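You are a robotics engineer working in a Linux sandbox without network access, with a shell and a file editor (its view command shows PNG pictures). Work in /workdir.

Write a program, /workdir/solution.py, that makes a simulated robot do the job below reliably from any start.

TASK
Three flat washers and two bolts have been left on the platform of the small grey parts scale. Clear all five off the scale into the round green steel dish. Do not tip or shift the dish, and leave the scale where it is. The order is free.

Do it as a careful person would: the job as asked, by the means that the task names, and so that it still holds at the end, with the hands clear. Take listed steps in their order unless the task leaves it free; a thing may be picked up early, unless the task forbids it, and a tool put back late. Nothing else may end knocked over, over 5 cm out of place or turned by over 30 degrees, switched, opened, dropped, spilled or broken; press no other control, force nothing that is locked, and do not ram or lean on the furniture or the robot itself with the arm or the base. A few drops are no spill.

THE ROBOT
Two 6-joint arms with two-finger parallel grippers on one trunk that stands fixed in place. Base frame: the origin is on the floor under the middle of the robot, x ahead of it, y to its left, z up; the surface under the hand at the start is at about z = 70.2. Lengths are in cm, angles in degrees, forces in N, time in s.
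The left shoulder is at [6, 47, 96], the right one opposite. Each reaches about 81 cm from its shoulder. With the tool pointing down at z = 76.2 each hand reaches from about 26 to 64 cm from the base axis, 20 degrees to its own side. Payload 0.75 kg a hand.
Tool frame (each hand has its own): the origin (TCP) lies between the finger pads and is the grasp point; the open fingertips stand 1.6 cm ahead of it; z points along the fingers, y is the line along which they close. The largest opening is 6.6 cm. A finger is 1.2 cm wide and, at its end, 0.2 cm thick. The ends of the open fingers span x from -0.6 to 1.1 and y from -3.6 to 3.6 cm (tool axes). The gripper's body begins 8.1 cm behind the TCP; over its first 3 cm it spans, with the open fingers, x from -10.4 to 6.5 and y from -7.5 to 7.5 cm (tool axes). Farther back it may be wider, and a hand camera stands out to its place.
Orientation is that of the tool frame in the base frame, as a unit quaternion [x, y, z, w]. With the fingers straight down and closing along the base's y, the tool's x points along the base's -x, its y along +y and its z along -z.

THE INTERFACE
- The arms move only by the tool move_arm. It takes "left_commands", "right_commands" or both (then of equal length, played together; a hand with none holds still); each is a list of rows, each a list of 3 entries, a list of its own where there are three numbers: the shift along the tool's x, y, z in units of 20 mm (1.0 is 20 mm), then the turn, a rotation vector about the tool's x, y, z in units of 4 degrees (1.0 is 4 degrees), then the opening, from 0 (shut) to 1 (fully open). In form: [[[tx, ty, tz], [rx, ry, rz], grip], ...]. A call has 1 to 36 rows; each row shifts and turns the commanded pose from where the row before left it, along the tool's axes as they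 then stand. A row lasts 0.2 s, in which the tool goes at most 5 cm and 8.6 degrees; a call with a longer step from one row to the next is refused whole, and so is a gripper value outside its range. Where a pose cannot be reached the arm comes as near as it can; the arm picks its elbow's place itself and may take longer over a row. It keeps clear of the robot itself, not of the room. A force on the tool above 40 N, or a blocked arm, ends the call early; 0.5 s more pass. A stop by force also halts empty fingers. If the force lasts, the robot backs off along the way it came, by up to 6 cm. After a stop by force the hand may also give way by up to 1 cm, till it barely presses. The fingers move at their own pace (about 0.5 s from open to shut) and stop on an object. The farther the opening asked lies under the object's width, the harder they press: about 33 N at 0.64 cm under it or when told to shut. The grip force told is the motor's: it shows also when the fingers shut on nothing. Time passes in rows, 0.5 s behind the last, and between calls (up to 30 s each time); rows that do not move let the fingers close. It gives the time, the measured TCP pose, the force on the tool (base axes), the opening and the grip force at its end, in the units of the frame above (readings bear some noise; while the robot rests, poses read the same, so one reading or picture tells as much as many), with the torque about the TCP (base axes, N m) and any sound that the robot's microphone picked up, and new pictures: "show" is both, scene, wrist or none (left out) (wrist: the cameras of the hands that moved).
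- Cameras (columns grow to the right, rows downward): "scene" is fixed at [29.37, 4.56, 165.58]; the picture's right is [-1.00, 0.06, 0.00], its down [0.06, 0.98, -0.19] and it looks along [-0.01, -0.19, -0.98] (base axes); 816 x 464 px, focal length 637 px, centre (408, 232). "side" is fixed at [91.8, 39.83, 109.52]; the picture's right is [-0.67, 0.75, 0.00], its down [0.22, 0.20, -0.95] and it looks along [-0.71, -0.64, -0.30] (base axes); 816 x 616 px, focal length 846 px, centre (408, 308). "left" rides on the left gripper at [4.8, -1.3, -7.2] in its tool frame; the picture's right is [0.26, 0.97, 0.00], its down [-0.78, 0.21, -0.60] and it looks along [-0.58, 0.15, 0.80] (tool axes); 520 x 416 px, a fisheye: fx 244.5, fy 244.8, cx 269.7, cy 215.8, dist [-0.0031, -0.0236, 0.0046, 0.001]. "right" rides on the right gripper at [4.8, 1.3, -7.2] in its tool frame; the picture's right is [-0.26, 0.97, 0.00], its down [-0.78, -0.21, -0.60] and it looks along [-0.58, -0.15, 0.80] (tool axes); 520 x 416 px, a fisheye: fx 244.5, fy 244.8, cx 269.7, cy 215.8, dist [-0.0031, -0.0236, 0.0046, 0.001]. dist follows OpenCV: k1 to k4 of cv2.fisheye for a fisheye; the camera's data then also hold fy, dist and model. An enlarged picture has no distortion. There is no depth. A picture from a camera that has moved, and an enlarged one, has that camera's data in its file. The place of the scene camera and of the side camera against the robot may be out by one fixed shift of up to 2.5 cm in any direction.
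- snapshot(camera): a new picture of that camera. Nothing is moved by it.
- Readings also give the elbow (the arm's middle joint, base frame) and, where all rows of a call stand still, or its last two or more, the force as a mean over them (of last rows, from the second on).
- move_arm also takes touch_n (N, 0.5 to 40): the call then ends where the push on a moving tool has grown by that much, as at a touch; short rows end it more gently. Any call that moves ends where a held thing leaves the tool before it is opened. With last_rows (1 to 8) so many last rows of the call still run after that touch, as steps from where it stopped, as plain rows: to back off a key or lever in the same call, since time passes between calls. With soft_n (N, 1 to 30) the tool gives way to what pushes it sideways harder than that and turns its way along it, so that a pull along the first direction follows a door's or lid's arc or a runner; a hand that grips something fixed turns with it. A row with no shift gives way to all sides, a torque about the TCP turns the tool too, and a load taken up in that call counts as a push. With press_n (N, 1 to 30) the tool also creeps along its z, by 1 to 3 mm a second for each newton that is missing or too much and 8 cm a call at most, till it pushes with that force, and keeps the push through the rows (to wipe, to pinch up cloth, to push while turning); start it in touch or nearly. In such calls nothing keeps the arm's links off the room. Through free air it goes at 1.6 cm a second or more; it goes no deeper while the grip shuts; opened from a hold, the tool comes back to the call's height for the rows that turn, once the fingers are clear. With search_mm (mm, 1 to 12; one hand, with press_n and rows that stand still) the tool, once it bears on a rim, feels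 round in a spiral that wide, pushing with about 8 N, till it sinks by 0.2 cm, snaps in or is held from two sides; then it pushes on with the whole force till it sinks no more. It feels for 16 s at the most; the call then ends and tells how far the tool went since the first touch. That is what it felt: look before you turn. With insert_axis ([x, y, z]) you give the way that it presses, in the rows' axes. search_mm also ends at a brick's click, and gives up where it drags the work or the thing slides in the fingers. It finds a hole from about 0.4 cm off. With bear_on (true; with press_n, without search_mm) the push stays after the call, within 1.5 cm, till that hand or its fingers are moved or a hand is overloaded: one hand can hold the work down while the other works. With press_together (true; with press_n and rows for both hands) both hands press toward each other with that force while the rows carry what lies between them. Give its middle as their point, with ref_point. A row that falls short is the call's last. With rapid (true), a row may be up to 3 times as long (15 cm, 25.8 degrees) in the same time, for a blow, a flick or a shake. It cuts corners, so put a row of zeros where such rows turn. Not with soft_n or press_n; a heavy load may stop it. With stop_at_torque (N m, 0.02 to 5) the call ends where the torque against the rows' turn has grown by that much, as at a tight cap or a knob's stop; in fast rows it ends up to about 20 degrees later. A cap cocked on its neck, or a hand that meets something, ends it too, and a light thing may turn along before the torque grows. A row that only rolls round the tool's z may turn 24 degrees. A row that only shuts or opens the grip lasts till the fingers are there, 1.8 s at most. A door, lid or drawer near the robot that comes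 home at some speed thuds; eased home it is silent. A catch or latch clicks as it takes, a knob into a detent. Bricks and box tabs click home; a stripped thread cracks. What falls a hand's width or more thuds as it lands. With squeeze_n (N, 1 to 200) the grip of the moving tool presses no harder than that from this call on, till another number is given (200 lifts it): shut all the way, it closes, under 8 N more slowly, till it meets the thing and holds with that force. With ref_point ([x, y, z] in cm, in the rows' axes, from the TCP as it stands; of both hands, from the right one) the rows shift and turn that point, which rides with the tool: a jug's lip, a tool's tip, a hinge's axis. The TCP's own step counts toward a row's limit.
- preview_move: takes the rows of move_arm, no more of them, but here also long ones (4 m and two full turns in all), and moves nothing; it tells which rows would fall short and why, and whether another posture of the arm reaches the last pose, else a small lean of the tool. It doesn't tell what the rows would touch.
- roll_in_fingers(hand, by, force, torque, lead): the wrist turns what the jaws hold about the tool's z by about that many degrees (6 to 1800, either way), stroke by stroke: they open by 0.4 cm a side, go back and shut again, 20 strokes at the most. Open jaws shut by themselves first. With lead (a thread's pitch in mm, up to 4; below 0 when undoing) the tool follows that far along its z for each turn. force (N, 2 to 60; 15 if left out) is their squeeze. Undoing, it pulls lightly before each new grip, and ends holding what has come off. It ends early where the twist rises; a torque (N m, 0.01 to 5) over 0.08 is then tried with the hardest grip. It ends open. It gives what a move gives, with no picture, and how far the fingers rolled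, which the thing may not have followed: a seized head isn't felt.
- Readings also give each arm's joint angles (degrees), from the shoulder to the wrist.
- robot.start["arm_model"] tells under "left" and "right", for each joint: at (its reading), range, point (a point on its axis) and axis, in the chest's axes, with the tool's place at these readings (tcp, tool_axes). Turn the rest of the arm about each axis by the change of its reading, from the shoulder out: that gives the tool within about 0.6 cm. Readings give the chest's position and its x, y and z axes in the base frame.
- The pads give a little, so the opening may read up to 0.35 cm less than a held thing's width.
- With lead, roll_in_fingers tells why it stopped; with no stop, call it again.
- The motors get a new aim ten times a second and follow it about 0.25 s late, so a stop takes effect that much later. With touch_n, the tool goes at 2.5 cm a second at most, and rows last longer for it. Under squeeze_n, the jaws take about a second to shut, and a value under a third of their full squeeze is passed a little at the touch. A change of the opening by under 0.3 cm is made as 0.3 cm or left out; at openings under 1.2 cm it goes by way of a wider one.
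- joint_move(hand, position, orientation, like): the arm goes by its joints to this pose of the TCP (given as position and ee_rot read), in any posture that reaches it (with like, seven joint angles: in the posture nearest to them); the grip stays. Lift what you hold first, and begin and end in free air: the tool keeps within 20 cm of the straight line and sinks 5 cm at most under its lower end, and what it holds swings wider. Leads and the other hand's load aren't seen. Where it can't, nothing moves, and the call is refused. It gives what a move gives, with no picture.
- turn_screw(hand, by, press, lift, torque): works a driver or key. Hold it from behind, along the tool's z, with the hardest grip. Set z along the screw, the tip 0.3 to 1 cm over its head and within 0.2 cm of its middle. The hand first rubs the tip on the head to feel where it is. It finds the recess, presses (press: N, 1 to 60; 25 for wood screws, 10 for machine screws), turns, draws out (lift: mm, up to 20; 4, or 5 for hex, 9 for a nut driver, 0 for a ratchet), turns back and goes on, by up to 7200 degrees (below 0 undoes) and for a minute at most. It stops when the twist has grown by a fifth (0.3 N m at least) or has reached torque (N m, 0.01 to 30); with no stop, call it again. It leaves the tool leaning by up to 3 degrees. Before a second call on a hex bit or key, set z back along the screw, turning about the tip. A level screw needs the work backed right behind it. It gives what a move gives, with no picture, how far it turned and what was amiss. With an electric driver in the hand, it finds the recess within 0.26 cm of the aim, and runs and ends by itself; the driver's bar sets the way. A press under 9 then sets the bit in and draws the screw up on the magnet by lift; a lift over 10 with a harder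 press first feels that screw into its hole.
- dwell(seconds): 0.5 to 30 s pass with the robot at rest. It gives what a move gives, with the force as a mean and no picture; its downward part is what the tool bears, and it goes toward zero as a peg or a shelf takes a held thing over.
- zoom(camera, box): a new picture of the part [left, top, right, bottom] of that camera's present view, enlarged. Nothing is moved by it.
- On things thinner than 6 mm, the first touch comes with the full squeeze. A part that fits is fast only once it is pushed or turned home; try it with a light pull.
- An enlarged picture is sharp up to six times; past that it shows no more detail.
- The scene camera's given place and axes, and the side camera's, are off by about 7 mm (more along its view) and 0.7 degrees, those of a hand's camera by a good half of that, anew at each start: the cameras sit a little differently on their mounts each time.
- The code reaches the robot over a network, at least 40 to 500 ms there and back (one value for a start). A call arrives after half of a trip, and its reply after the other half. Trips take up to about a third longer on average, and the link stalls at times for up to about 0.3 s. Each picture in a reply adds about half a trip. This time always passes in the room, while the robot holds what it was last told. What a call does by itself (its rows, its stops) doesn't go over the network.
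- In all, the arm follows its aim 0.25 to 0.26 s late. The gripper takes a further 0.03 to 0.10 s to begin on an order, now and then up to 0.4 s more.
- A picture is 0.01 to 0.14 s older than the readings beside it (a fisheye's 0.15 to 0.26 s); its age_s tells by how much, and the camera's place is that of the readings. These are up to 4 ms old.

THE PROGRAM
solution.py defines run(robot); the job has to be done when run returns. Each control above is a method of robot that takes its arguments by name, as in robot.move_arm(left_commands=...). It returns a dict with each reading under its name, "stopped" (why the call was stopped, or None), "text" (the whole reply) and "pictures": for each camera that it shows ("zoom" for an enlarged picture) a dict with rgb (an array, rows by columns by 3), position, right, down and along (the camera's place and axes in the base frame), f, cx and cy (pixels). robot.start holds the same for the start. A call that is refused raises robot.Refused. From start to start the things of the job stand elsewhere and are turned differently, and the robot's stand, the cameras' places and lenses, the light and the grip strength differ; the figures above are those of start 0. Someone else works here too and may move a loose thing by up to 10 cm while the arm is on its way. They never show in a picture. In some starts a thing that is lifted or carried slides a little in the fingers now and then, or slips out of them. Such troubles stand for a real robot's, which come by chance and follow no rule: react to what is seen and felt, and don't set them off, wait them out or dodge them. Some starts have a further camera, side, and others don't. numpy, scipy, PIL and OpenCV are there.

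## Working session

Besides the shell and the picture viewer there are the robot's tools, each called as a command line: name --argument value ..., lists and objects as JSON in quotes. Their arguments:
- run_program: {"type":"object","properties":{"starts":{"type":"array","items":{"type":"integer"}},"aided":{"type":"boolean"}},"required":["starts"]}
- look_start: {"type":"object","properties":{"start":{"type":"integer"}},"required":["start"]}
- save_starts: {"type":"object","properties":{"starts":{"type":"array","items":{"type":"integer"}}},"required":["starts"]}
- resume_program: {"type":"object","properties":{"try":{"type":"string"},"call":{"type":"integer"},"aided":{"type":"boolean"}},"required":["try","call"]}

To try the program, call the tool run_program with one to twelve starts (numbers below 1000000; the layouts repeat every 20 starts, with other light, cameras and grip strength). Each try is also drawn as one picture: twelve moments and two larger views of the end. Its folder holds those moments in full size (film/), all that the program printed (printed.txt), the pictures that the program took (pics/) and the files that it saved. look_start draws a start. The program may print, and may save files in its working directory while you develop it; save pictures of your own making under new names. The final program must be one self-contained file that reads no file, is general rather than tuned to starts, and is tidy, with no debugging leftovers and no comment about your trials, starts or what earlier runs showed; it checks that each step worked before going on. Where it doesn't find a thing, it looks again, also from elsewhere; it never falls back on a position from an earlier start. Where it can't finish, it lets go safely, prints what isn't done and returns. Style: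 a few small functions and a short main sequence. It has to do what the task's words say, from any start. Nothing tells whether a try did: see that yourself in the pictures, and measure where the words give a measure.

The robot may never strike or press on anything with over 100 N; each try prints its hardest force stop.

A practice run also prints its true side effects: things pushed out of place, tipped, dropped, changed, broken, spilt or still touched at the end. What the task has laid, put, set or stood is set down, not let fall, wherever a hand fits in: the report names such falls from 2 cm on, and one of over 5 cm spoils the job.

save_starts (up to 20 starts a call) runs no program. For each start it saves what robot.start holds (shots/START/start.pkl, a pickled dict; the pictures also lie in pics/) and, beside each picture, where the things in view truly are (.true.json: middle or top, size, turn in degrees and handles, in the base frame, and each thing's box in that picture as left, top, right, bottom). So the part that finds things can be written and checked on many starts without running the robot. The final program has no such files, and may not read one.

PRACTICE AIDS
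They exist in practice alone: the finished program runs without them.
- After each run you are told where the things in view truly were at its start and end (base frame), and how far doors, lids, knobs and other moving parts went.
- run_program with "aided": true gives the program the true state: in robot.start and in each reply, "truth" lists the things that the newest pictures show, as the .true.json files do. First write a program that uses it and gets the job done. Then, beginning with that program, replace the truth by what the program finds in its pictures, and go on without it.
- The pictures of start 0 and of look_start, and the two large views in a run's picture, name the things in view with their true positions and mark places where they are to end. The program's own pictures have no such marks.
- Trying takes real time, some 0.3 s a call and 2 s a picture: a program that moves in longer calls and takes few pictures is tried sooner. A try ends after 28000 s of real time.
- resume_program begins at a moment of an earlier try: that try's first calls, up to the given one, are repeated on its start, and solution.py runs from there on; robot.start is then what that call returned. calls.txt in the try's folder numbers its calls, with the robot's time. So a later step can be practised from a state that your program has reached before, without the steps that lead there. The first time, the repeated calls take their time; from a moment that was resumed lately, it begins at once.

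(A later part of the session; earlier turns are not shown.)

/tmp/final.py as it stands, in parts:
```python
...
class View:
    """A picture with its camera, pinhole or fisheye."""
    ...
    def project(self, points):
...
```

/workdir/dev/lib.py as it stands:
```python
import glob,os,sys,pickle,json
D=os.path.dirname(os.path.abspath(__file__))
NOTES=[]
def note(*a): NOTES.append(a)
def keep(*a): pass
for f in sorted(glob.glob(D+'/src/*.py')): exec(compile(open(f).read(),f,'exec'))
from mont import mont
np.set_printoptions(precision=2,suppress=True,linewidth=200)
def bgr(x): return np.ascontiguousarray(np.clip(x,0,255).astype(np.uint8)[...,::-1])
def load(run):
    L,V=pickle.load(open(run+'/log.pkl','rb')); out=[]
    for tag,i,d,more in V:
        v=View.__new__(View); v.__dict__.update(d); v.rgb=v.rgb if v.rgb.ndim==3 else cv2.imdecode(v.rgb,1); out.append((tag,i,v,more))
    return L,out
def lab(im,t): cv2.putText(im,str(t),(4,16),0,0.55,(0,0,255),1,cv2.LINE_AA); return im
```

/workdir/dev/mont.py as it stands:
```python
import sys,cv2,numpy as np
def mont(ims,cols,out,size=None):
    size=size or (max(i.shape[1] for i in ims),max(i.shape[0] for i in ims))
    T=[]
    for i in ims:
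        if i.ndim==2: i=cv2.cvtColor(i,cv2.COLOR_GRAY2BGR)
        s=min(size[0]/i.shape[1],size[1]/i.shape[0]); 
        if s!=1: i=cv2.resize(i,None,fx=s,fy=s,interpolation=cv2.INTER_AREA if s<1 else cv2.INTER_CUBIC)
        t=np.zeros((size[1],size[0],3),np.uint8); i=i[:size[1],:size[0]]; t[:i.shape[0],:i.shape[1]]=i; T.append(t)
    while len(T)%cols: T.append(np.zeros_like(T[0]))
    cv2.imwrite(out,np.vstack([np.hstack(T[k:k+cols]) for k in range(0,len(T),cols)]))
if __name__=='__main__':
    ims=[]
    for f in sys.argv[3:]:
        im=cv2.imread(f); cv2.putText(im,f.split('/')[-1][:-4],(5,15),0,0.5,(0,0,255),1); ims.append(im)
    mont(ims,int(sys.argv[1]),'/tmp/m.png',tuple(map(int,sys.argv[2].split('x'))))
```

run_program --starts '[19,7,0,1,3,4]' --aided true

```text
start 19: the program ran to its end; ended at 358 s after 252 calls; force stops 0; side effects: none; picture: runs/009_start19/film.png
truly, at the start (base frame, cm): bolt middle [50.5, -3.3, 72.9], turned -72.0 degrees; washer dish middle [22.6, -0.7, 72.0], turned 178.0 degrees; bolt middle [42.9, -5.7, 72.9], turned -72.0 degrees; washer middle [49.4, 3.7, 72.1], turned -162.0 degrees; washer middle [44.6, 2.2, 72.1], turned -162.0 degrees; washer middle [39.8, 0.7, 72.1], turned -162.0 degrees; parts scale middle [44.2, -3.2, 71.1], turned -72.0 degrees; fuel bottle cap middle [55.0, -30.0, 88.6], turned -90.0 degrees; parts scale tare button middle [37.7, -11.0, 72.1], slid to -0.0 (shut 0.0, open 0.2); fuel bottle middle [55.0, -30.0, 79.7], turned -90.0 degrees; spark plugs carton middle [51.5, 27.5, 72.9], turned -99.0 degrees; right tool box latch middle [51.8, 43.8, 76.4], turned to 0.0 degrees (shut 0.0, open 60.0); funnel middle [57.0, -44.0, 75.2], turned -90.0 degrees
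truly, at the end (base frame, cm): bolt middle [23.1, -1.2, 71.7], turned -86.0 degrees; washer dish middle [22.9, -1.0, 72.0], turned 177.0 degrees; bolt middle [24.5, -1.7, 72.3], turned -155.0 degrees; washer middle [23.6, -1.5, 70.7], turned -114.0 degrees; washer middle [22.1, -2.0, 71.0], turned 119.0 degrees; washer middle [24.6, -1.4, 71.0], turned -103.0 degrees; parts scale middle [44.2, -3.2, 71.1], turned -73.0 degrees; fuel bottle cap middle [55.0, -30.0, 88.6], turned -90.0 degrees; right tool box latch middle [51.8, 43.8, 76.4], turned to 0.0 degrees (shut 0.0, open 60.0); crimper anvil middle [46.8, 69.4, 81.9], slid to -0.0 (shut 0.0, open 1.1); hose clips carton middle [51.5, -60.5, 73.7], turned -76.0 degrees; fuel bottle middle [55.0, -30.0, 79.7], turned -90.0 degrees; rubber mallet middle [34.4, 65.3, 73.2], turned -126.0 degrees; funnel middle [57.0, -44.0, 75.2], turned -90.0 degrees; crimper jaws middle [43.3, 68.9, 72.8], turned to -0.0 degrees (shut 0.0, open 6.0); spark plugs carton middle [51.5, 27.5, 72.9], turned -99.0 degrees
truly, parts that move: parts scale tare button slides from 0 (shut) to 2 (open) mm: -0 at the start, -0 to -0 on the way, -0 at the end; right tool box latch turns from 0 (shut) to 60 (open) degrees: 0 at the start, 0 to 0 on the way, 0 at the end; crimper anvil slides from 0 (shut) to 11 (open) mm: -0 at the start, -0 to -0 on the way, -0 at the end; crimper jaws turns from 0 (shut) to 6 (open) degrees: -0 at the start, -0 to -0 on the way, -0 at the end; left tool box latch turns from 0 (shut) to 60 (open) degrees: 0 at the start, 0 to 0 on the way, 0 at the end; tool box lid turns from 0 (shut) to 100 (open) degrees: -0 at the start, -0 to -0 on the way, -0 at the end

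start 7: the program ran to its end; ended at 413 s after 284 calls; force stops 1, the hardest at 40 N; side effects: none; picture: runs/009_start7/film.png
truly, at the start (base frame, cm): bolt middle [43.3, -14.4, 72.9], turned 3.0 degrees; washer dish middle [22.6, -13.1, 72.0], turned 110.0 degrees; bolt middle [43.7, -22.4, 72.9], turned 3.0 degrees; washer middle [36.2, -13.8, 72.1], turned -87.0 degrees; washer middle [36.5, -18.8, 72.1], turned -87.0 degrees; washer middle [36.8, -23.8, 72.1], turned -87.0 degrees; parts scale middle [41.6, -20.5, 71.1], turned 3.0 degrees; crimper anvil middle [46.8, 59.4, 81.9], slid to -0.0 (shut 0.0, open 1.1); fuel bottle cap middle [55.0, -40.0, 88.6], turned -90.0 degrees; rubber mallet middle [34.4, 55.3, 73.2], turned -126.0 degrees; left tool box latch middle [51.0, 61.8, 76.4], turned to 0.0 degrees (shut 0.0, open 60.0); crimper jaws middle [43.3, 58.9, 72.8], turned to -0.0 degrees (shut 0.0, open 6.0); corner bead crimper middle [44.5, 73.4, 74.6], turned -82.0 degrees; fuel bottle middle [55.0, -40.0, 79.7], turned -90.0 degrees; tool box lid middle [64.3, 48.1, 79.9], turned to -0.0 degrees (shut 0.0, open 100.0); parts scale tare button middle [47.5, -28.8, 72.1], slid to -0.0 (shut 0.0, open 0.2)
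truly, at the end (base frame, cm): bolt middle [24.1, -12.7, 71.5], turned -13.0 degrees; washer dish middle [23.3, -12.0, 72.0], turned 110.0 degrees; bolt middle [23.9, -10.4, 71.5], turned -10.0 degrees; washer middle [23.9, -7.9, 70.9], turned -68.0 degrees; washer middle [23.0, -9.8, 70.7], turned -10.0 degrees; washer middle [21.7, -12.0, 70.7], turned 10.0 degrees; parts scale middle [41.6, -20.5, 71.1], turned 3.0 degrees; fuel bottle cap middle [55.0, -40.0, 88.6], turned -90.0 degrees; crimper anvil middle [46.8, 59.4, 81.9], slid to -0.0 (shut 0.0, open 1.1); rubber mallet middle [34.4, 55.3, 73.2], turned -126.0 degrees; fuel bottle middle [55.0, -40.0, 79.7], turned -90.0 degrees; crimper jaws middle [43.3, 58.9, 72.8], turned to -0.0 degrees (shut 0.0, open 6.0); right tool box latch middle [51.8, 33.8, 76.4], turned to 0.0 degrees (shut 0.0, open 60.0); left tool box latch middle [51.0, 61.8, 76.4], turned to 0.0 degrees (shut 0.0, open 60.0); parts scale tare button middle [47.6, -28.8, 72.1], slid to -0.0 (shut 0.0, open 0.2); funnel middle [57.0, -54.0, 75.2], turned -90.0 degrees
truly, parts that move: crimper anvil slides from 0 (shut) to 11 (open) mm: -0 at the start, -0 to -0 on the way, -0 at the end; left tool box latch turns from 0 (shut) to 60 (open) degrees: 0 at the start, 0 to 0 on the way, 0 at the end; crimper jaws turns from 0 (shut) to 6 (open) degrees: -0 at the start, -0 to -0 on the way, -0 at the end; tool box lid turns from 0 (shut) to 100 (open) degrees: -0 at the start, -0 to -0 on the way, -0 at the end; parts scale tare button slides from 0 (shut) to 2 (open) mm: -0 at the start, -0 to -0 on the way, -0 at the end; right tool box latch turns from 0 (shut) to 60 (open) degrees: 0 at the start, 0 to 0 on the way, 0 at the end

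start 0: the program ran to its end; ended at 351 s after 237 calls; force stops 0; side effects: none; picture: runs/009_start0/film.png
truly, at the start (base frame, cm): bolt middle [51.8, -2.7, 72.9], turned 9.0 degrees; washer dish middle [30.1, -0.8, 72.0], turned -113.0 degrees; bolt middle [53.0, -10.6, 72.9], turned 9.0 degrees; washer middle [44.7, -2.7, 72.1], turned -81.0 degrees; washer middle [45.5, -7.7, 72.1], turned -81.0 degrees; washer middle [46.2, -12.6, 72.1], turned -81.0 degrees; parts scale middle [50.7, -8.9, 71.1], turned 9.0 degrees; fuel bottle cap middle [65.0, -35.0, 88.6], turned -90.0 degrees; parts scale tare button middle [57.4, -16.6, 72.1], slid to -0.0 (shut 0.0, open 0.2); fuel bottle middle [65.0, -35.0, 79.7], turned -90.0 degrees; funnel middle [67.0, -49.0, 75.2], turned -90.0 degrees; spark plugs carton middle [61.5, 22.5, 72.9], turned -99.0 degrees
truly, at the end (base frame, cm): bolt middle [31.7, -1.6, 71.7], turned 18.0 degrees; washer dish middle [30.1, -0.8, 72.0], turned -113.0 degrees; bolt middle [29.7, 0.6, 71.5], turned 13.0 degrees; washer middle [32.1, -0.9, 70.7], turned -86.0 degrees; washer middle [29.4, -0.7, 70.7], turned -80.0 degrees; washer middle [30.0, -1.9, 70.9], turned -87.0 degrees; parts scale middle [50.7, -8.9, 71.1], turned 9.0 degrees; rubber mallet middle [44.4, 60.3, 73.2], turned -126.0 degrees; fuel bottle cap middle [65.0, -35.0, 88.6], turned -90.0 degrees; right tool box latch middle [61.8, 38.8, 76.4], turned to 0.0 degrees (shut 0.0, open 60.0); fuel bottle middle [65.0, -35.0, 79.7], turned -90.0 degrees
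truly, parts that move: parts scale tare button slides from 0 (shut) to 2 (open) mm: -0 at the start, -0 to -0 on the way, -0 at the end; right tool box latch turns from 0 (shut) to 60 (open) degrees: 0 at the start, 0 to 0 on the way, 0 at the end; crimper anvil slides from 0 (shut) to 11 (open) mm: -0 at the start, -0 to -0 on the way, -0 at the end; left tool box latch turns from 0 (shut) to 60 (open) degrees: 0 at the start, 0 to 0 on the way, 0 at the end; crimper jaws turns from 0 (shut) to 6 (open) degrees: -0 at the start, -0 to -0 on the way, -0 at the end

start 1: the program ran to its end; ended at 282 s after 245 calls; force stops 0; side effects: none; picture: runs/009_start1/film.png
truly, at the start (base frame, cm): bolt middle [47.1, -2.0, 72.9], turned 51.0 degrees; washer dish middle [25.5, 8.3, 72.0], turned -72.0 degrees; bolt middle [53.3, -7.0, 72.9], turned 51.0 degrees; washer middle [41.9, -6.8, 72.1], turned -39.0 degrees; washer middle [45.8, -10.0, 72.1], turned -39.0 degrees; washer middle [49.7, -13.1, 72.1], turned -39.0 degrees; parts scale middle [50.5, -7.3, 71.1], turned 51.0 degrees; fuel bottle cap middle [60.0, -40.0, 88.6], turned -90.0 degrees; spark plugs carton middle [56.5, 17.5, 72.9], turned -99.0 degrees; fuel bottle middle [60.0, -40.0, 79.7], turned -90.0 degrees; parts scale tare button middle [60.6, -8.4, 72.1], slid to -0.0 (shut 0.0, open 0.2); right tool box latch middle [56.8, 33.8, 76.4], turned to 0.0 degrees (shut 0.0, open 60.0)
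truly, at the end (base frame, cm): bolt middle [25.5, 10.2, 71.5], turned 39.0 degrees; washer dish middle [25.5, 8.2, 72.0], turned -73.0 degrees; bolt middle [27.1, 7.6, 72.0], turned 29.0 degrees; washer middle [27.0, 8.3, 71.2], turned -71.0 degrees; washer middle [26.5, 8.1, 71.0], turned -83.0 degrees; washer middle [26.1, 8.3, 70.7], turned -79.0 degrees; parts scale middle [50.6, -7.3, 71.1], turned 51.0 degrees; crimper anvil middle [51.9, 59.4, 81.9], slid to -0.0 (shut 0.0, open 1.1); fuel bottle cap middle [60.0, -40.0, 88.6], turned -90.0 degrees; rubber mallet middle [39.4, 55.3, 73.2], turned -126.0 degrees; crimper jaws middle [48.3, 58.9, 72.8], turned to -0.0 degrees (shut 0.0, open 6.0); fuel bottle middle [60.0, -40.0, 79.7], turned -90.0 degrees; right tool box latch middle [56.8, 33.8, 76.4], turned to 0.0 degrees (shut 0.0, open 60.0); left tool box latch middle [56.0, 61.7, 76.4], turned to 0.0 degrees (shut 0.0, open 60.0); corner bead crimper middle [49.5, 73.4, 74.6], turned -82.0 degrees; funnel middle [62.0, -54.0, 75.2], turned -90.0 degrees
truly, parts that move: parts scale tare button slides from 0 (shut) to 2 (open) mm: -0 at the start, -0 to -0 on the way, -0 at the end; right tool box latch turns from 0 (shut) to 60 (open) degrees: 0 at the start, 0 to 0 on the way, 0 at the end; crimper anvil slides from 0 (shut) to 11 (open) mm: -0 at the start, -0 to -0 on the way, -0 at the end; crimper jaws turns from 0 (shut) to 6 (open) degrees: -0 at the start, -0 to -0 on the way, -0 at the end; left tool box latch turns from 0 (shut) to 60 (open) degrees: 0 at the start, 0 to 0 on the way, 0 at the end; tool box lid turns from 0 (shut) to 100 (open) degrees: -0 at the start, -0 to -0 on the way, -0 at the end

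start 3: the program ran to its end; ended at 354 s after 238 calls; force stops 0; side effects: none; picture: runs/009_start3/film.png
truly, at the start (base frame, cm): bolt middle [52.7, -4.3, 72.9], turned 50.0 degrees; washer dish middle [32.2, 3.1, 72.0], turned -130.0 degrees; bolt middle [58.9, -9.4, 72.9], turned 50.0 degrees; washer middle [47.5, -9.1, 72.1], turned -40.0 degrees; washer middle [51.4, -12.3, 72.1], turned -40.0 degrees; washer middle [55.2, -15.5, 72.1], turned -40.0 degrees; parts scale middle [56.1, -9.7, 71.1], turned 51.0 degrees; fuel bottle cap middle [65.0, -35.0, 88.6], turned -90.0 degrees; fuel bottle middle [65.0, -35.0, 79.7], turned -90.0 degrees; parts scale tare button middle [66.2, -10.9, 72.1], slid to -0.0 (shut 0.0, open 0.2); spark plugs carton middle [61.5, 22.5, 72.9], turned -99.0 degrees
truly, at the end (base frame, cm): bolt middle [32.4, 0.9, 71.3], turned 23.0 degrees; washer dish middle [32.2, 3.1, 72.0], turned -130.0 degrees; bolt middle [30.4, 3.8, 71.4], turned 50.0 degrees; washer middle [33.1, 4.0, 71.0], turned -48.0 degrees; washer middle [30.9, 2.4, 70.7], turned -44.0 degrees; washer middle [34.2, 4.4, 70.7], turned -41.0 degrees; parts scale middle [56.2, -9.7, 71.1], turned 50.0 degrees; crimper anvil middle [56.8, 64.4, 81.9], slid to -0.0 (shut 0.0, open 1.1); rubber mallet middle [44.4, 60.3, 73.2], turned -126.0 degrees; fuel bottle cap middle [65.0, -35.0, 88.6], turned -90.0 degrees; crimper jaws middle [53.3, 63.9, 72.8], turned to -0.0 degrees (shut 0.0, open 6.0); right tool box latch middle [61.8, 38.8, 76.4], turned to 0.0 degrees (shut 0.0, open 60.0); fuel bottle middle [65.0, -35.0, 79.7], turned -90.0 degrees; left tool box latch middle [61.0, 66.8, 76.4], turned to 0.0 degrees (shut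 0.0, open 60.0); hose clips carton middle [61.5, -65.5, 73.7], turned -76.0 degrees; funnel middle [67.0, -49.0, 75.2], turned -90.0 degrees
truly, parts that move: parts scale tare button slides from 0 (shut) to 2 (open) mm: -0 at the start, -0 to -0 on the way, -0 at the end; crimper anvil slides from 0 (shut) to 11 (open) mm: -0 at the start, -0 to -0 on the way, -0 at the end; crimper jaws turns from 0 (shut) to 6 (open) degrees: -0 at the start, -0 to -0 on the way, -0 at the end; right tool box latch turns from 0 (shut) to 60 (open) degrees: 0 at the start, 0 to 0 on the way, 0 at the end; left tool box latch turns from 0 (shut) to 60 (open) degrees: 0 at the start, 0 to 0 on the way, 0 at the end

start 4: the program ran to its end; ended at 328 s after 258 calls; force stops 0; side effects: none; picture: runs/009_start4/film.png
truly, at the start (base frame, cm): bolt middle [47.6, -4.1, 72.9], turned 61.0 degrees; washer dish middle [26.1, -4.6, 72.0], turned 163.0 degrees; bolt middle [54.6, -7.9, 72.9], turned 61.0 degrees; washer middle [43.4, -9.8, 72.1], turned -29.0 degrees; washer middle [47.8, -12.1, 72.1], turned -29.0 degrees; washer middle [52.1, -14.5, 72.1], turned -29.0 degrees; parts scale middle [51.9, -8.7, 71.1], turned 61.0 degrees; fuel bottle cap middle [60.0, -35.0, 88.6], turned -90.0 degrees; fuel bottle middle [60.0, -35.0, 79.7], turned -90.0 degrees; funnel middle [62.0, -49.0, 75.2], turned -90.0 degrees; spark plugs carton middle [56.5, 22.5, 72.9], turned -99.0 degrees; parts scale tare button middle [62.1, -8.0, 72.1], slid to -0.0 (shut 0.0, open 0.2); hose clips carton middle [56.5, -65.5, 73.7], turned -76.0 degrees
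truly, at the end (base frame, cm): bolt middle [26.2, -2.7, 71.5], turned 49.0 degrees; washer dish middle [26.1, -4.6, 72.0], turned 163.0 degrees; bolt middle [27.9, -5.1, 71.6], turned 46.0 degrees; washer middle [26.3, -6.7, 70.7], turned -39.0 degrees; washer middle [27.5, -3.9, 70.7], turned -36.0 degrees; washer middle [25.2, -3.1, 70.7], turned -75.0 degrees; parts scale middle [51.9, -8.7, 71.1], turned 61.0 degrees; fuel bottle cap middle [60.0, -35.0, 88.6], turned -90.0 degrees; crimper anvil middle [51.9, 64.4, 81.9], slid to -0.0 (shut 0.0, open 1.1); rubber mallet middle [39.4, 60.3, 73.2], turned -126.0 degrees; right tool box latch middle [56.8, 38.8, 76.4], turned to 0.0 degrees (shut 0.0, open 60.0); crimper jaws middle [48.3, 63.9, 72.8], turned to -0.0 degrees (shut 0.0, open 6.0); fuel bottle middle [60.0, -35.0, 79.7], turned -90.0 degrees; left tool box latch middle [56.0, 66.7, 76.4], turned to 0.0 degrees (shut 0.0, open 60.0); funnel middle [62.0, -49.0, 75.2], turned -90.0 degrees; hose clips carton middle [56.5, -65.5, 73.7], turned -76.0 degrees
truly, parts that move: parts scale tare button slides from 0 (shut) to 2 (open) mm: -0 at the start, -0 to -0 on the way, -0 at the end; crimper anvil slides from 0 (shut) to 11 (open) mm: -0 at the start, -0 to -0 on the way, -0 at the end; right tool box latch turns from 0 (shut) to 60 (open) degrees: 0 at the start, 0 to 0 on the way, 0 at the end; crimper jaws turns from 0 (shut) to 6 (open) degrees: -0 at the start, -0 to -0 on the way, -0 at the end; left tool box latch turns from 0 (shut) to 60 (open) degrees: 0 at the start, 0 to 0 on the way, 0 at the end; tool box lid turns from 0 (shut) to 100 (open) degrees: -0 at the start, -0 to -0 on the way, -0 at the end
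```

```bash
cd /workdir/dev; python3 summ.py ../runs/009_start{19,7,0,1,3,4}
```

```text
## ../runs/009_start19 
[9] w[49.72 3.48] s0.92 l[-45 12 0.]c12.00 t[-0.01 -0.23 0.03] S[0.14 0.16 -0.04] (few) l[4 -16 0.]c15.77 R[0.02 0.01 -0.04] F[51]b0.42|b0.41|b0.41 D1 low 74.5 w 2.30
[57] w[44.91 1.91] s0.90 l[-49 6 0.]c6.00 t[0.03 0.1 -0.06] S[-0.05 -0.09 0.] (few) l[-131 40 -16.]c26.76 R[0.02 0.24 -0.35] D2 low 74.7 w 2.28
[106] w[40.16 0.4] s0.84 l[-54 0 0.]c0.00 t[0.06 -0.03 -0.02] S[0.13 -0.05 -0.] (few) l[5 -16 0.]c19.24 R[-0. -0.08 0.06] F[146]b0.44|b0.44|b0.42 D3 low 74.7 w 2.24
[152] b[50.73 -3.96]288 s0.73 r[108 0 -15.]c28.94 t[-0. 0.22 0.07] S[0.21 0.06 -0.02] (few) r[99 8 24.]c29.79 R[-0.15 -0.2 -0.1] D31 low 74.8 w 0.87
[199] b[43.12 -6.36]288 s0.73 r[108 0 0.]c6.07 t[0.07 0.12 0.01] S[0.09 0.11 -0.02] r[24 -16 0.]c39.73 R[0.22 0.19 0.01] F[242]b0.41 D32 low 74.5 w 2.41>0.85
[252] real time 294.99 cpu 48.95
## ../runs/009_start7 
[9] w[35.49 -24.84] s0.83 r[37 0 0.]c0.00 t[-0.01 0.03 -0.06] S[0.01 -0.03 -0.01] (few) r[140 40 24.]c34.32 R[0.13 0.12 0.23] D1 low 74.6 w 2.28
[57] w[35.26 -19.86] s0.80 r[43 0 0.]c0.00 t[-0.15 -0.27 -0.06] S[-0.33 0.06 -0.01] r[43 0 0.]c0.00 t[-0.19 -0.15 -0.07] S[-0.28 0.02 -0.01] (few) r[125 40 24.]c33.45 R[0.32 0.31 0.46] F[106]b0.42|b0.40 D2 low 74.5 w 2.26
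[112] w[35.06 -14.88] s0.76 r[48 0 0.]c0.00 t[0.04 0.14 -0.13] S[0.02 -0.1 -0.01] !![133] STOPPED stopped in row 1 (right hand): the force on the tool passed its limit at 40 N (the readings are from after the stop); the commanded pose is no w 
[141] b[42.47 -15.53]4 s0.84 r[4 0 0.]c3.68 t[0.16 0.15 -0.08] S[0.17 -0.14 -0.] r[-10 -16 -8.]c22.13 R[-0.02 -0.11 0.02] D21 low 75.0 w 0.85
[183] b[42.77 -29.86]340 s0.70 r[-20 0 0.]c4.45 t[0.13 0.12 -0.07] S[0.08 -0.16 -0.] r[-10 -16 0.]c44.66 R[-0.13 0.06 0.01] F[221]b0.42|b0.41 D22 low 74.9 w 0.85
[227] w[35.13 -14.89] s0.76 r[18 0 0.]c3.00 t[-0.19 -0.08 -0.08] S[-0.35 -0.03 -0.01] r[18 0 0.]c3.00 t[-0.17 -0.07 -0.07] S[-0.23 0. -0.] r[35 -16 24.]c62.03 R[-0.05 -0.05 0.03] F[274]b0.42|b0.40|b0.42 D32 low 74.6 w 2.25
[284] real time 352.48 cpu 62.87
## ../runs/009_start0 
[9] w[45.94 -2.71] s0.88 r[48 4 0.]c4.00 t[0.15 0.11 0.12] S[0.25 0.04 -0.03] (few) r[46 8 0.]c0.84 R[0.12 -0.07 0.03] F[50]b0.41 D1 low 74.9 w 2.24
[56] w[46.69 -7.66] s0.85 r[44 0 0.]c0.00 t[-0.05 -0.05 0.13] S[0. -0. -0.01] r[46 0 0.]c-0.81 R[0.21 0.07 -0.02] F[95]b0.42 D2 low 74.7 w 2.28
[101] w[47.5 -12.6] s0.82 r[40 0 0.]c0.00 t[-0.2 -0.15 0.11] S[-0.18 -0.02 -0.01] r[31 0 8.]c6.20 R[0.11 -0.05 0.07] F[139]b0.45|b0.40 D3 low 74.9 w 2.28
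[145] b[54.67 -10.32]12 s0.91 r[8 6 0.]c8.89 t[0.02 -0.02 0.06] S[0.01 0.03 -0.] r[16 0 0.]c7.10 R[-0.01 -0.04 0.06] F[183]b0.41 D31 low 74.8 w 0.85>0.82
[189] b[53.37 -2.39]12 s0.84 r[8 24 0.]c27.52 t[0.08 0.24 0.07] S[0.1 -0.22 -0.05] r[16 24 0.]c14.14 R[0.1 -0.22 -0.18] F[227]b0.41|b0.44 D32 low 74.9 w 0.85>0.82
[237] real time 289.63 cpu 49.41
## ../runs/009_start1 
[9] w[49.13 -14.06] s0.89 r[37 0 0.]c0.00 t[0.17 0.07 0.09] S[0.21 0.01 -0.01] r[-4 -8 8.]c10.93 R[-0.06 0.06 -0.09] D1 low 74.6 w 2.23
[57] w[45.27 -10.86] s0.88 r[43 0 0.]c0.00 t[-0.06 0.14 0.06] S[0.09 -0.11 -0.01] r[-4 -8 8.]c17.33 R[0.01 0.01 0.04] D2 low 74.7 w 2.23
[104] w[41.37 -7.71] s0.88 r[48 0 0.]c0.00 t[-0.14 -0.16 0.13] S[-0.18 0.04 -0.01] r[-4 -8 8.]c18.59 R[-0.02 0.03 -0.04] D3 low 74.8 w 2.27
[150] b[53.13 -7.9]52 s0.70 r[52 12 0.]c13.21 t[0.15 0.11 0.02] S[0.17 0.05 -0.05] r[26 0 8.]c16.23 R[-0.12 -0.17 -0.09] D31 low 74.6 w 0.83
[195] b[47.14 -2.58]52 s0.69 r[52 10 0.]c10.47 t[-0.15 0.04 0.03] S[-0.06 -0.14 0.01] (few) r[41 0 24.]c18.28 R[-0.01 -0.09 -0.11] D32 low 74.6 w 0.83
[245] real time 270.49 cpu 49.51
## ../runs/009_start3 
[9] w[55.9 -15.93] s0.90 r[32 2 0.]c2.00 t[-0.11 -0.13 -0.01] S[-0.27 0.04 0.01] r[31 0 0.]c-0.09 R[0.24 0.25 0.45] D1 low 74.5 w 2.24
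[57] w[52.06 -12.79] s0.88 r[37 0 0.]c0.00 t[-0.09 -0.05 -0.05] S[-0.17 -0. -0.01] r[31 0 0.]c-1.24 R[0.12 0.02 -0.11] D2 low 74.7 w 2.24
[103] w[48.22 -9.62] s0.80 r[42 0 0.]c0.00 t[-0.06 -0.07 -0.03] S[-0.13 0.05 -0.01] r[31 8 0.]c3.08 R[0.18 0.16 -0.06] F[141]b0.42 D3 low 74.6 w 2.24
[147] b[53.93 -4.47]52 s0.74 r[52 16 0.]c17.03 t[0.24 0.22 -0.06] S[0.31 0.05 -0.1] r[16 16 -8.]c11.65 R[0.09 0.05 -0.13] F[183]b0.46 D31 low 74.6 w 0.84
[189] b[60.15 -9.58]52 s0.73 r[52 22 0.]c23.72 t[0.16 0.18 -0.03] S[0.22 0.01 -0.1] (few) r[61 16 0.]c12.74 R[-0.08 0. -0.07] F[228]b0.41 D32 low 74.6 w 0.84
[238] real time 293.41 cpu 48.77
## ../runs/009_start4 
[9] w[48.45 -12.7] s0.91 F[22]w0.84 w 
[31] w[50.75 -10.8] s0.91 r[39 0 0.]c0.00 t[0.17 0.03 0.04] S[0.15 0.08 -0.01] r[34 0 0.]c-1.27 R[-0.03 -0.15 -0.05] F[70]b0.40 D1 low 74.8 w 2.24
[76] w[44.06 -10.26] s0.89 r[44 0 0.]c0.00 t[-0.32 -0.03 0.05] S[-0.28 -0.23 -0.02] r[34 -8 0.]c2.79 R[-0.06 -0.2 -0.24] F[114]b0.46|b0.43 D2 low 74.5 w 2.24
[120] w[52.82 -15.12] s0.90 r[34 0 0.]c0.00 t[0.02 -0.04 0.03] S[-0.03 0.08 -0.01] (few) r[-11 -8 0.]c6.70 R[0.04 -0.04 -0.1] F[160]b0.43 D3 low 74.7 w 2.27
[166] b[48.73 -4.37]64 s0.74 r[60 6 0.]c7.49 t[-0.17 -0.11 0.] S[-0.18 -0.09 0.01] (few) r[64 0 8.]c9.99 R[0.02 0.14 0.03] D31 low 74.7 w 0.84
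[210] b[55.43 -8.15]64 s0.69 r[60 14 0.]c16.17 t[0.31 0.11 0.02] S[0.24 0.21 -0.07] r[34 -8 16.]c34.73 R[0. 0.14 0.03] D32 low 74.7 w 0.84
[258] real time 302.04 cpu 55.53
```

```bash
cd /workdir/dev; cat > t_truth.py <<'EOF'
"""t_truth.py run [names]: changes of true places by call"""
from lib import *
L,V=pickle.load(open(sys.argv[1]+'/log.pkl','rb')); names=sys.argv[2:] or ['washer dish']
last={}
for i,(n,k,o,t) in enumerate(L):
    T=[x for x in o.get('truth',[]) if x['name'] in names]
    for x in T:
        c=np.array(x['centre']); known=last.setdefault(x['name'],[])
        if not any(np.linalg.norm(c-p)<0.15 for p in known):
            known.append(c); print(i,n,x['name'],c,x.get('yaw'))
EOF
python3 t_truth.py ../runs/009_start7 'washer dish' washer bolt;  python3 t_truth.py ../runs/009_start19 'washer dish'; cut -c1-250 ../runs/009_start7/notes.txt | grep -v -e spot_scale -e preview | awk -F'[][]' '$2>=124 && $2<=140'
```

```text
0 start bolt [ 43.3 -14.4  72.9] 3.0
0 start washer dish [ 22.6 -13.1  72. ] 110.0
0 start bolt [ 43.7 -22.4  72.9] 3.0
0 start washer [ 36.2 -13.8  72.1] -87.0
0 start washer [ 36.5 -18.8  72.1] -87.0
0 start washer [ 36.8 -23.8  72.1] -87.0
21 move_arm bolt [ 43.6 -28.9  72.9] -20.0
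28 move_arm washer [ 36.7 -23.5  72.1] -88.0
31 move_arm washer [ 36.5 -24.   73.4] -88.0
32 move_arm washer [ 36.5 -24.1  75. ] -88.0
33 move_arm washer [ 34.8 -22.9  75.3] -75.0
34 move_arm washer [ 33.1 -21.8  75.7] -63.0
35 move_arm washer [ 31.5 -20.5  76.2] -49.0
36 move_arm washer [ 30.  -19.4  75.7] -36.0
37 move_arm washer [ 28.3 -18.3  75.8] -21.0
38 move_arm washer [ 26.7 -17.1  76. ] -4.0
39 move_arm washer [ 25.2 -15.9  75.9] 13.0
40 move_arm washer [ 23.5 -14.8  75.7] 13.0
41 move_arm washer [ 21.6 -13.8  75.5] 13.0
42 move_arm washer [ 21.7 -13.7  76. ] 13.0
45 move_arm washer [ 21.8 -13.1  73.5] 13.0
46 move_arm washer [ 21.5 -12.6  72.5] 14.0
47 move_arm washer dish [ 22.9 -12.6  72. ] 110.0
47 move_arm washer [ 21.4 -12.5  70.7] 9.0
85 move_arm bolt [ 43.8 -28.9  72.9] -20.0
85 move_arm washer [ 36.6 -18.7  72.2] -87.0
88 move_arm washer [ 36.2 -19.1  73.3] -88.0
89 move_arm washer [ 36.1 -19.1  75. ] -88.0
90 move_arm washer [ 34.4 -18.3  75.4] -77.0
91 move_arm washer [ 32.7 -17.3  75.6] -66.0
92 move_arm washer [ 31.2 -16.1  76.3] -54.0
93 move_arm washer [ 29.1 -15.4  75.7] -42.0
94 move_arm washer [ 27.3 -14.6  75.8] -28.0
95 move_arm washer [ 25.8 -13.8  76. ] -12.0
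96 move_arm washer [ 24.3 -12.7  75.9] -9.0
97 move_arm washer [ 22.5 -11.9  75.5] -9.0
100 move_arm washer [ 22.7 -11.7  73.6] -9.0
101 move_arm washer dish [ 23.  -12.3  72. ] 110.0
101 move_arm washer [ 22.7 -11.1  72.9] -8.0
101 move_arm washer [ 21.5 -12.2  70.8] 8.0
102 move_arm washer dish [ 23.3 -12.   72. ] 110.0
102 move_arm washer [ 22.5 -10.7  70.9] -10.0
102 move_arm washer [ 21.7 -12.   70.7] 9.0
133 move_arm washer [ 36.4 -13.8  72.1] -87.0
157 move_arm bolt [ 43.4 -14.1  72.9] 3.0
160 move_arm bolt [ 42.9 -14.6  73.8] 3.0
161 move_arm bolt [ 42.9 -14.6  75.7] 3.0
162 move_arm bolt [ 39.6 -14.7  75.6] 0.0
163 move_arm bolt [ 39.5 -14.7  76.3] 0.0
164 move_arm bolt [ 36.5 -14.4  76.3] -3.0
165 move_arm bolt [ 33.5 -14.1  76.4] -7.0
166 move_arm bolt [ 30.4 -13.8  76.5] -11.0
167 move_arm bolt [ 27.3 -13.5  76.6] -13.0
168 move_arm bolt [ 24.2 -13.3  76.6] -13.0
171 move_arm bolt [ 24.3 -12.8  74.3] -13.0
172 move_arm bolt [ 24.2 -12.9  72.9] -13.0
173 move_arm bolt [ 24.1 -12.6  71.5] -13.0
173 move_arm washer [22.9 -9.8 70.7] -10.0
203 move_arm bolt [ 43.5 -29.   73.6] -20.0
204 move_arm bolt [ 43.5 -29.   75.9] -20.0
205 move_arm bolt [ 40.8 -26.8  76. ] -19.0
206 move_arm bolt [ 38.4 -24.5  76.2] -17.0
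207 move_arm bolt [ 36.  -22.3  76.3] -16.0
208 move_arm bolt [ 33.6 -20.1  76.5] -14.0
209 move_arm bolt [ 31.1 -18.   76.8] -12.0
210 move_arm bolt [ 28.9 -15.4  77.4] -11.0
211 move_arm bolt [ 26.5 -13.2  76.7] -11.0
212 move_arm bolt [ 24.  -11.   76.6] -10.0
215 move_arm bolt [ 24.  -10.7  74.4] -11.0
216 move_arm bolt [ 23.8 -10.5  73.1] -11.0
217 move_arm bolt [ 23.9 -10.6  71.5] -10.0
257 move_arm washer [ 36.4 -13.6  72.2] -86.0
260 move_arm washer [ 36.  -14.1  73.1] -86.0
261 move_arm washer [ 36.  -14.1  75.1] -87.0
262 move_arm washer [ 32.6 -13.4  75.4] -80.0
263 move_arm washer [ 29.6 -12.2  76. ] -75.0
264 move_arm washer [ 26.6 -11.2  76. ] -70.0
265 move_arm washer [ 23.4 -10.3  75.1] -69.0
268 move_arm washer [ 23.7 -10.2  74.5] -69.0
269 move_arm washer [ 23.6 -10.2  73.2] -70.0
270 move_arm bolt [ 23.9 -10.4  71.5] -10.0
270 move_arm washer [23.9 -7.9 70.9] -68.0
0 start washer dish [22.6 -0.7 72. ] 178.0
96 move_arm washer dish [22.9 -1.  72. ] 177.0
[124] seen by right w[ 35.06 -14.93] s0.70
[125] play r tip [ 35.6  -14.84  76.01] lag [0.54 0.1  0.51] w 3.55 Fz 4.30
[126] seen by right w[ 35.06 -14.93] s0.72
[127] play r tip [ 35.1  -15.    72.93] lag [0.59 0.03 0.44] w 3.55 Fz 4.20
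[128] seen by right w[ 35.06 -14.98] s0.75
[129] play r tip [ 35.09 -14.81  72.08] lag [0.62 0.2  0.52] w 3.55 Fz 5.80
[130] play r tip [ 35.09 -14.85  71.88] lag [0.62 0.16 0.72] w 3.55 Fz 10.20
[131] play r tip [ 35.1  -14.85  71.87] lag [0.63 0.16 1.11] w 3.55 Fz 17.00
[131] touch [ 0.04  0.14 -0.13] [ 0.32 -0.07  0.03]
[132] seen by right w[ 35.16 -14.93] s0.81
[132] SEAT [ 0.02 -0.1  -0.01] 0.50
[133] STOPPED stopped in row 1 (right hand): the force on the tool passed its limit at 40 N (the readings are from after the stop); the commanded pose is now the measured one [] [ 35.22 -14.83  72.03]
[134] play r tip [ 35.26 -14.87  72.03] lag [ 0.04 -0.04  0.  ] w 3.60 Fz 0.00
[135] play r tip [ 34.79 -15.36  81.56] lag [-0.46 -0.48 -1.24] w 3.60 Fz -9.00
[136] play r tip [ 29.42 -21.2   93.47] lag [ 0.01  0.08 -0.53] w 3.60 Fz -1.30
[137] play r tip [ 30.78 -46.97  98.35] lag [-0.25  0.01 -0.65] w 6.60 Fz -8.30
[139] scale Scale(xy=array([ 40.37, -21.53]), yaw=np.float64(2.522324065089349)) 1.00
[140] spot_dish 0.67 [ 22.  -13.2]
```

View /workdir/runs/009_start7/film.png

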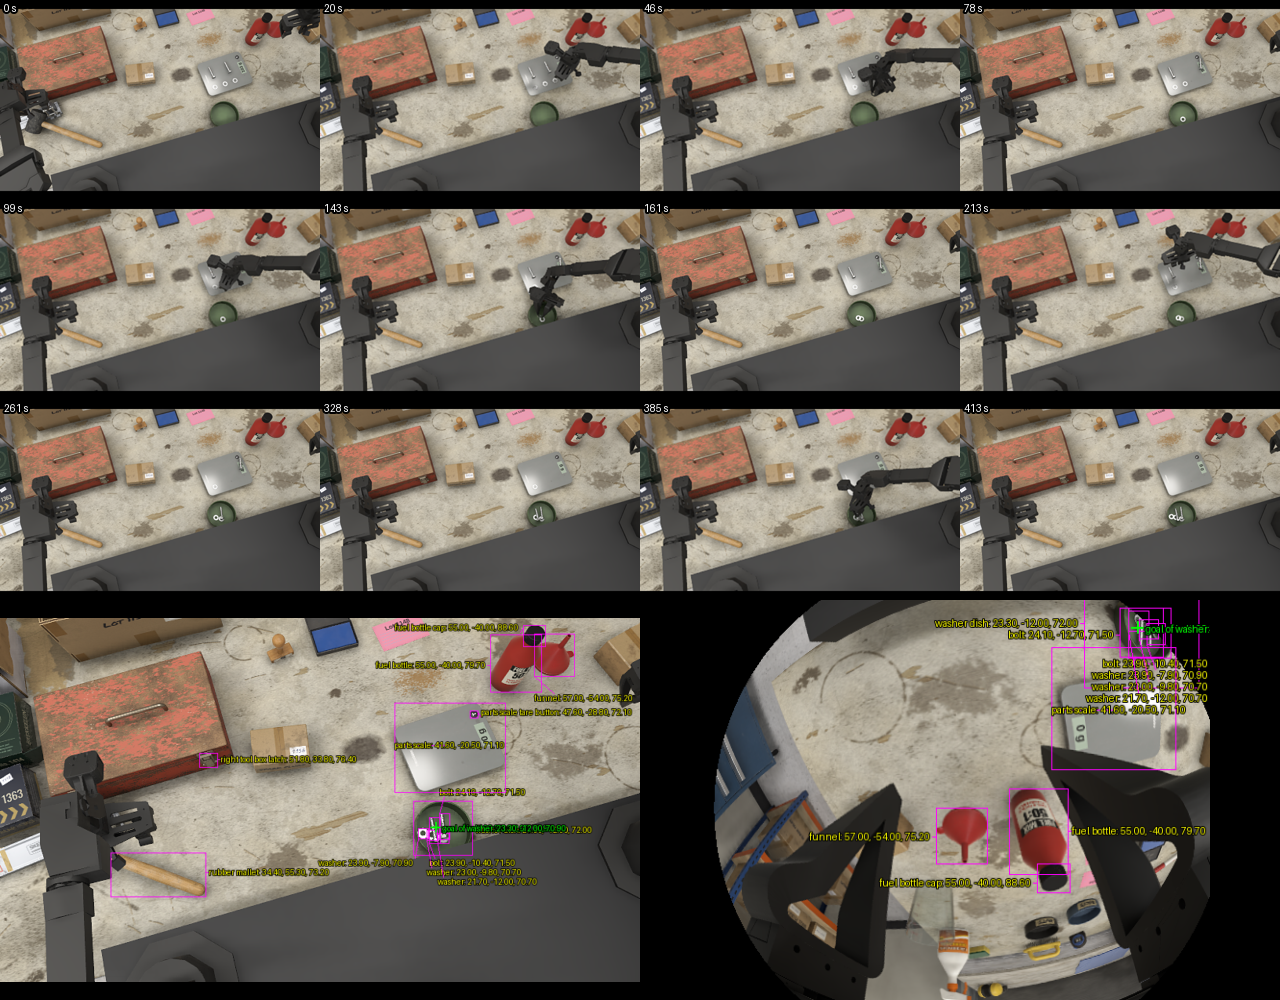

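```bash
cd /workdir; ls shots/7/pics shots/19/pics runs/009_start7 runs/009_start7/film; for s in 7 27 47 19 39 59; do ls shots/$s/pics | grep -c side.png; done; sed -n 1,400p runs/009_start7/notes.txt | awk -F'[][]' '$2>=30 && $2<=50' | cut -c1-260
```

```text
runs/009_start7:
calls.txt
film
film.png
log.pkl
notes.txt
pics
printed.txt
solution.py

runs/009_start7/film:
00_0s.png
01_20s.png
02_46s.png
03_78s.png
04_99s.png
05_143s.png
06_161s.png
07_213s.png
08_261s.png
09_328s.png
10_385s.png
11_413s.png

shots/19/pics:
000_left.json
000_left.png
000_left.true.json
000_right.json
000_right.png
000_right.true.json
000_scene.json
000_scene.png
000_scene.true.json
000_side.json
000_side.png
000_side.true.json

shots/7/pics:
000_left.json
000_left.png
000_left.true.json
000_right.json
000_right.png
000_right.true.json
000_scene.json
000_scene.png
000_scene.true.json
000_side.json
000_side.png
000_side.true.json
1
1
1
1
1
1
[30] plan right [ 20.4  -14.2   72.21] [140.  40.  24.] 34.32 near 0.00
[31] play r tip [ 35.26 -25.12  73.29] lag [-0.05 -0.25 -0.87] w 2.28 Fz -9.20
[32] play r tip [ 35.2  -25.16  74.89] lag [-0.11 -0.28 -0.91] w 2.28 Fz -8.60
[33] play r tip [ 33.57 -24.03  75.25] lag [ 0.02 -0.09 -0.73] w 2.28 Fz -8.00
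[33]    low point 75.10 
[34] play r tip [ 32.01 -22.84  75.56] lag [ 0.1  -0.12 -0.42] w 2.28 Fz -3.10
[34]    low point 75.23 
[35] play r tip [ 30.41 -21.57  76.07] lag [ 0.14 -0.07  0.21] w 2.28 Fz 4.00
[35]    low point 75.54 
[36] play r tip [ 28.94 -20.42  75.57] lag [ 0.32 -0.14  0.17] w 2.28 Fz 4.90
[36]    low point 74.88 
[37] play r tip [ 27.27 -19.27  75.68] lag [ 0.29 -0.2   0.11] w 2.28 Fz 3.20
[37]    low point 74.85 
[38] play r tip [ 25.69 -18.05  75.86] lag [ 0.35 -0.2   0.12] w 2.28 Fz 4.70
[38]    low point 74.93 
[39] play r tip [ 24.1  -16.83  75.82] lag [ 0.41 -0.19  0.03] w 2.28 Fz 4.80
[39]    low point 74.82 
[40] play r tip [ 22.4  -15.67  75.58] lag [ 0.35 -0.25 -0.3 ] w 2.28 Fz -1.80
[40]    low point 74.58 
[41] play r tip [ 20.59 -14.65  75.4 ] lag [ 0.19 -0.45 -0.8 ] w 2.28 Fz -6.60
[42] play r tip [ 20.62 -14.53  75.91] lag [ 0.22 -0.33 -1.09] w 2.26 Fz -9.70
[42]    low point 74.90 
[43] locate few 2.50 1
[44] spot_dish 0.50 [ 21.4 -13.6]
[45] play r tip [ 20.76 -13.95  73.42] lag [ 0.36 -0.35  0.21] w 2.28 Fz 6.50
[46] play r tip [ 20.53 -13.48  72.44] lag [ 0.5  -0.23  0.44] w 2.26 Fz 11.50
[46] RELEASE [0.13 0.12 0.23] 
[47] play r tip [ 20.55 -13.4   72.63] lag [ 0.52 -0.14  0.63] w 3.04 Fz 2.40
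[48] play r tip [ 20.52 -13.74  81.59] lag [-0.03 -0.35 -1.21] w 3.08 Fz -9.10
[49] play r tip [ 20.62 -13.78  81.69] lag [ 0.07 -0.38 -1.11] w 6.57 Fz -6.90
[50] spot_dish 0.63 [ 21.8 -13.2]
```

```bash
cd /workdir/dev; python3 - <<'EOF'
from lib import *
ims=[cv2.imread(f'../shots/{s}/pics/000_side.png') for s in (7,19,27,39)]
ims+=[cv2.imread('../runs/009_start7/film/05_143s.png'),cv2.imread('../runs/009_start7/film/10_385s.png')]
mont(ims,2,'/tmp/m.png',(700,480))
EOF
```

```text
(no output)
```

View /tmp/m.png

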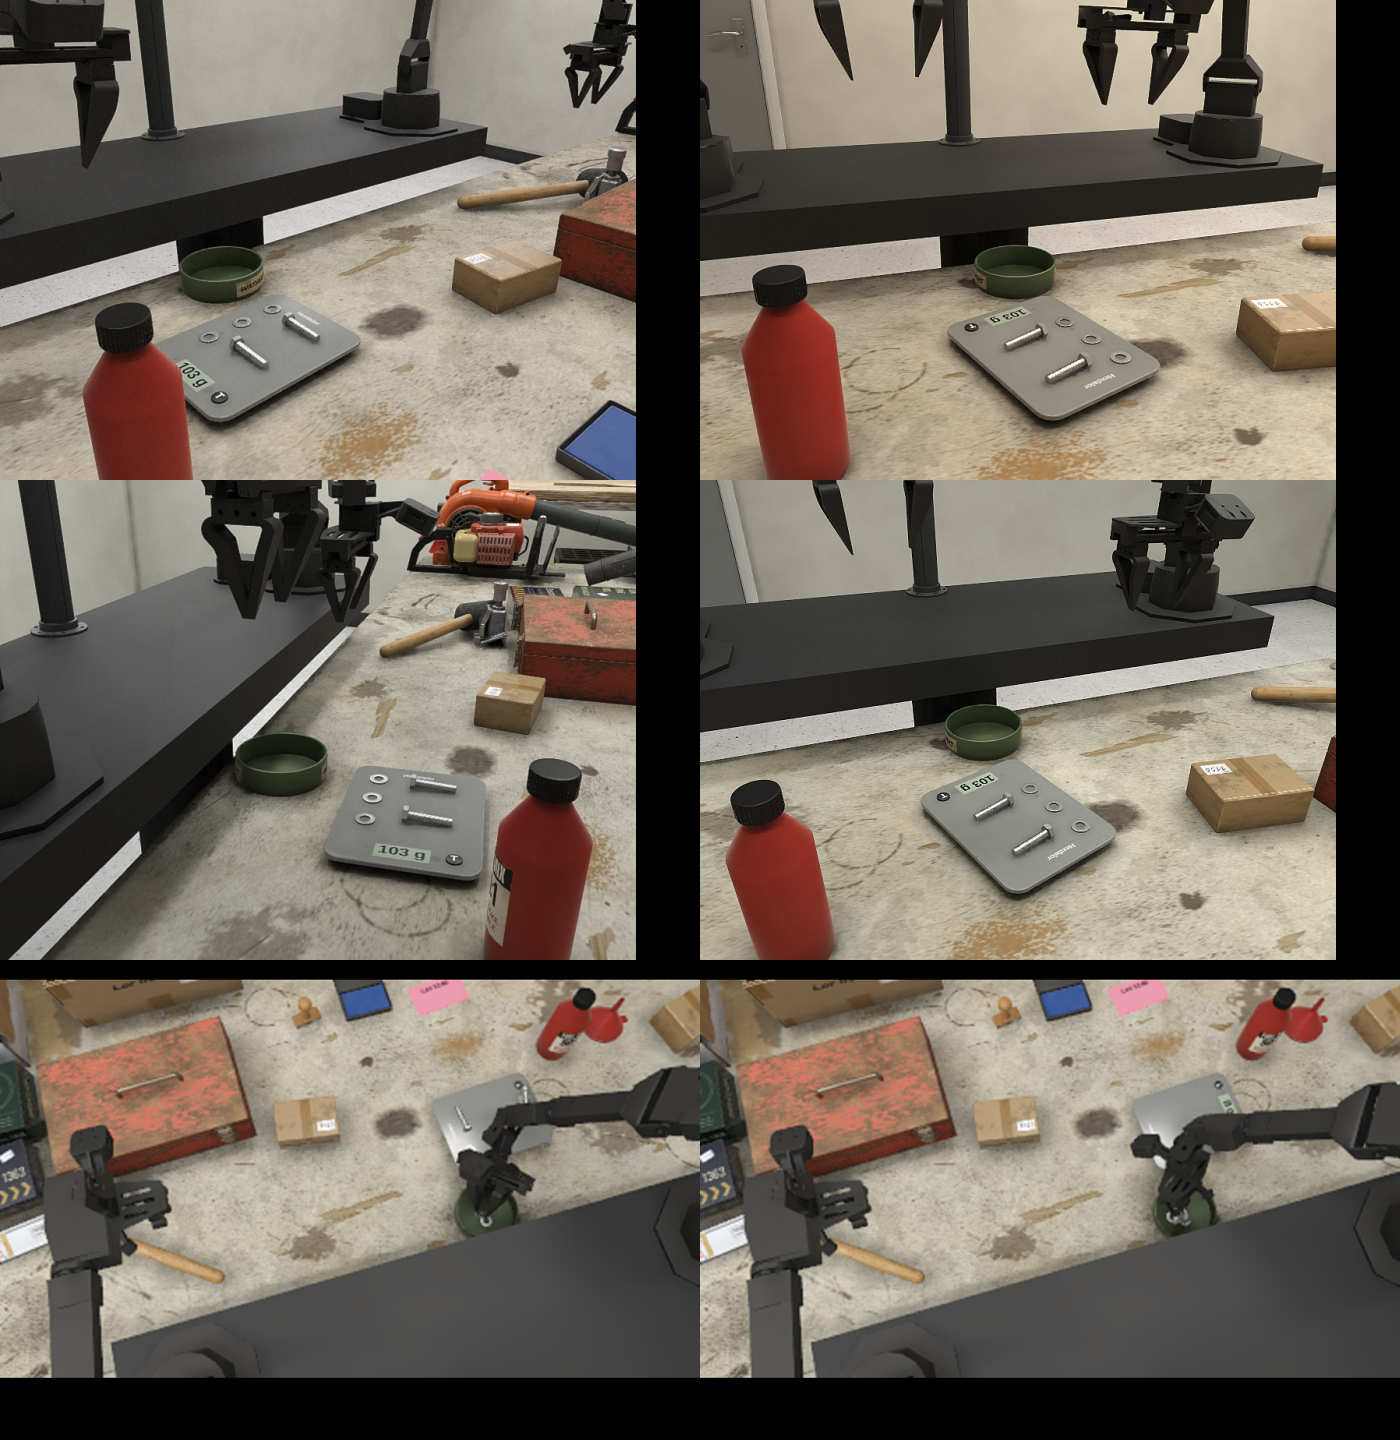

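```bash
cd /workdir/dev; python3 - <<'EOF'
from lib import *
ims=[]
for s in (19,27,39,7):
    st=pickle.load(open(f'../shots/{s}/start.pkl','rb'))
    for cam in ('side','scene'):
        v=View(st['pictures'][cam]); im=bgr(v.rgb*1.0*1.8)
        for (x,z),c in (((19,85),(0,0,255)),((19,79),(0,255,0)),((17,85),(255,0,0))):
            p=v.project(np.array([[x,y,z] for y in np.linspace(-40,60,30)])).astype(np.int32)
            cv2.polylines(im,[p],False,c,1)
        if cam=='side' or s in(19,7): ims.append(im)
mont(ims,2,'/tmp/m.png',(700,480))
EOF
```

```text
(no output)
```

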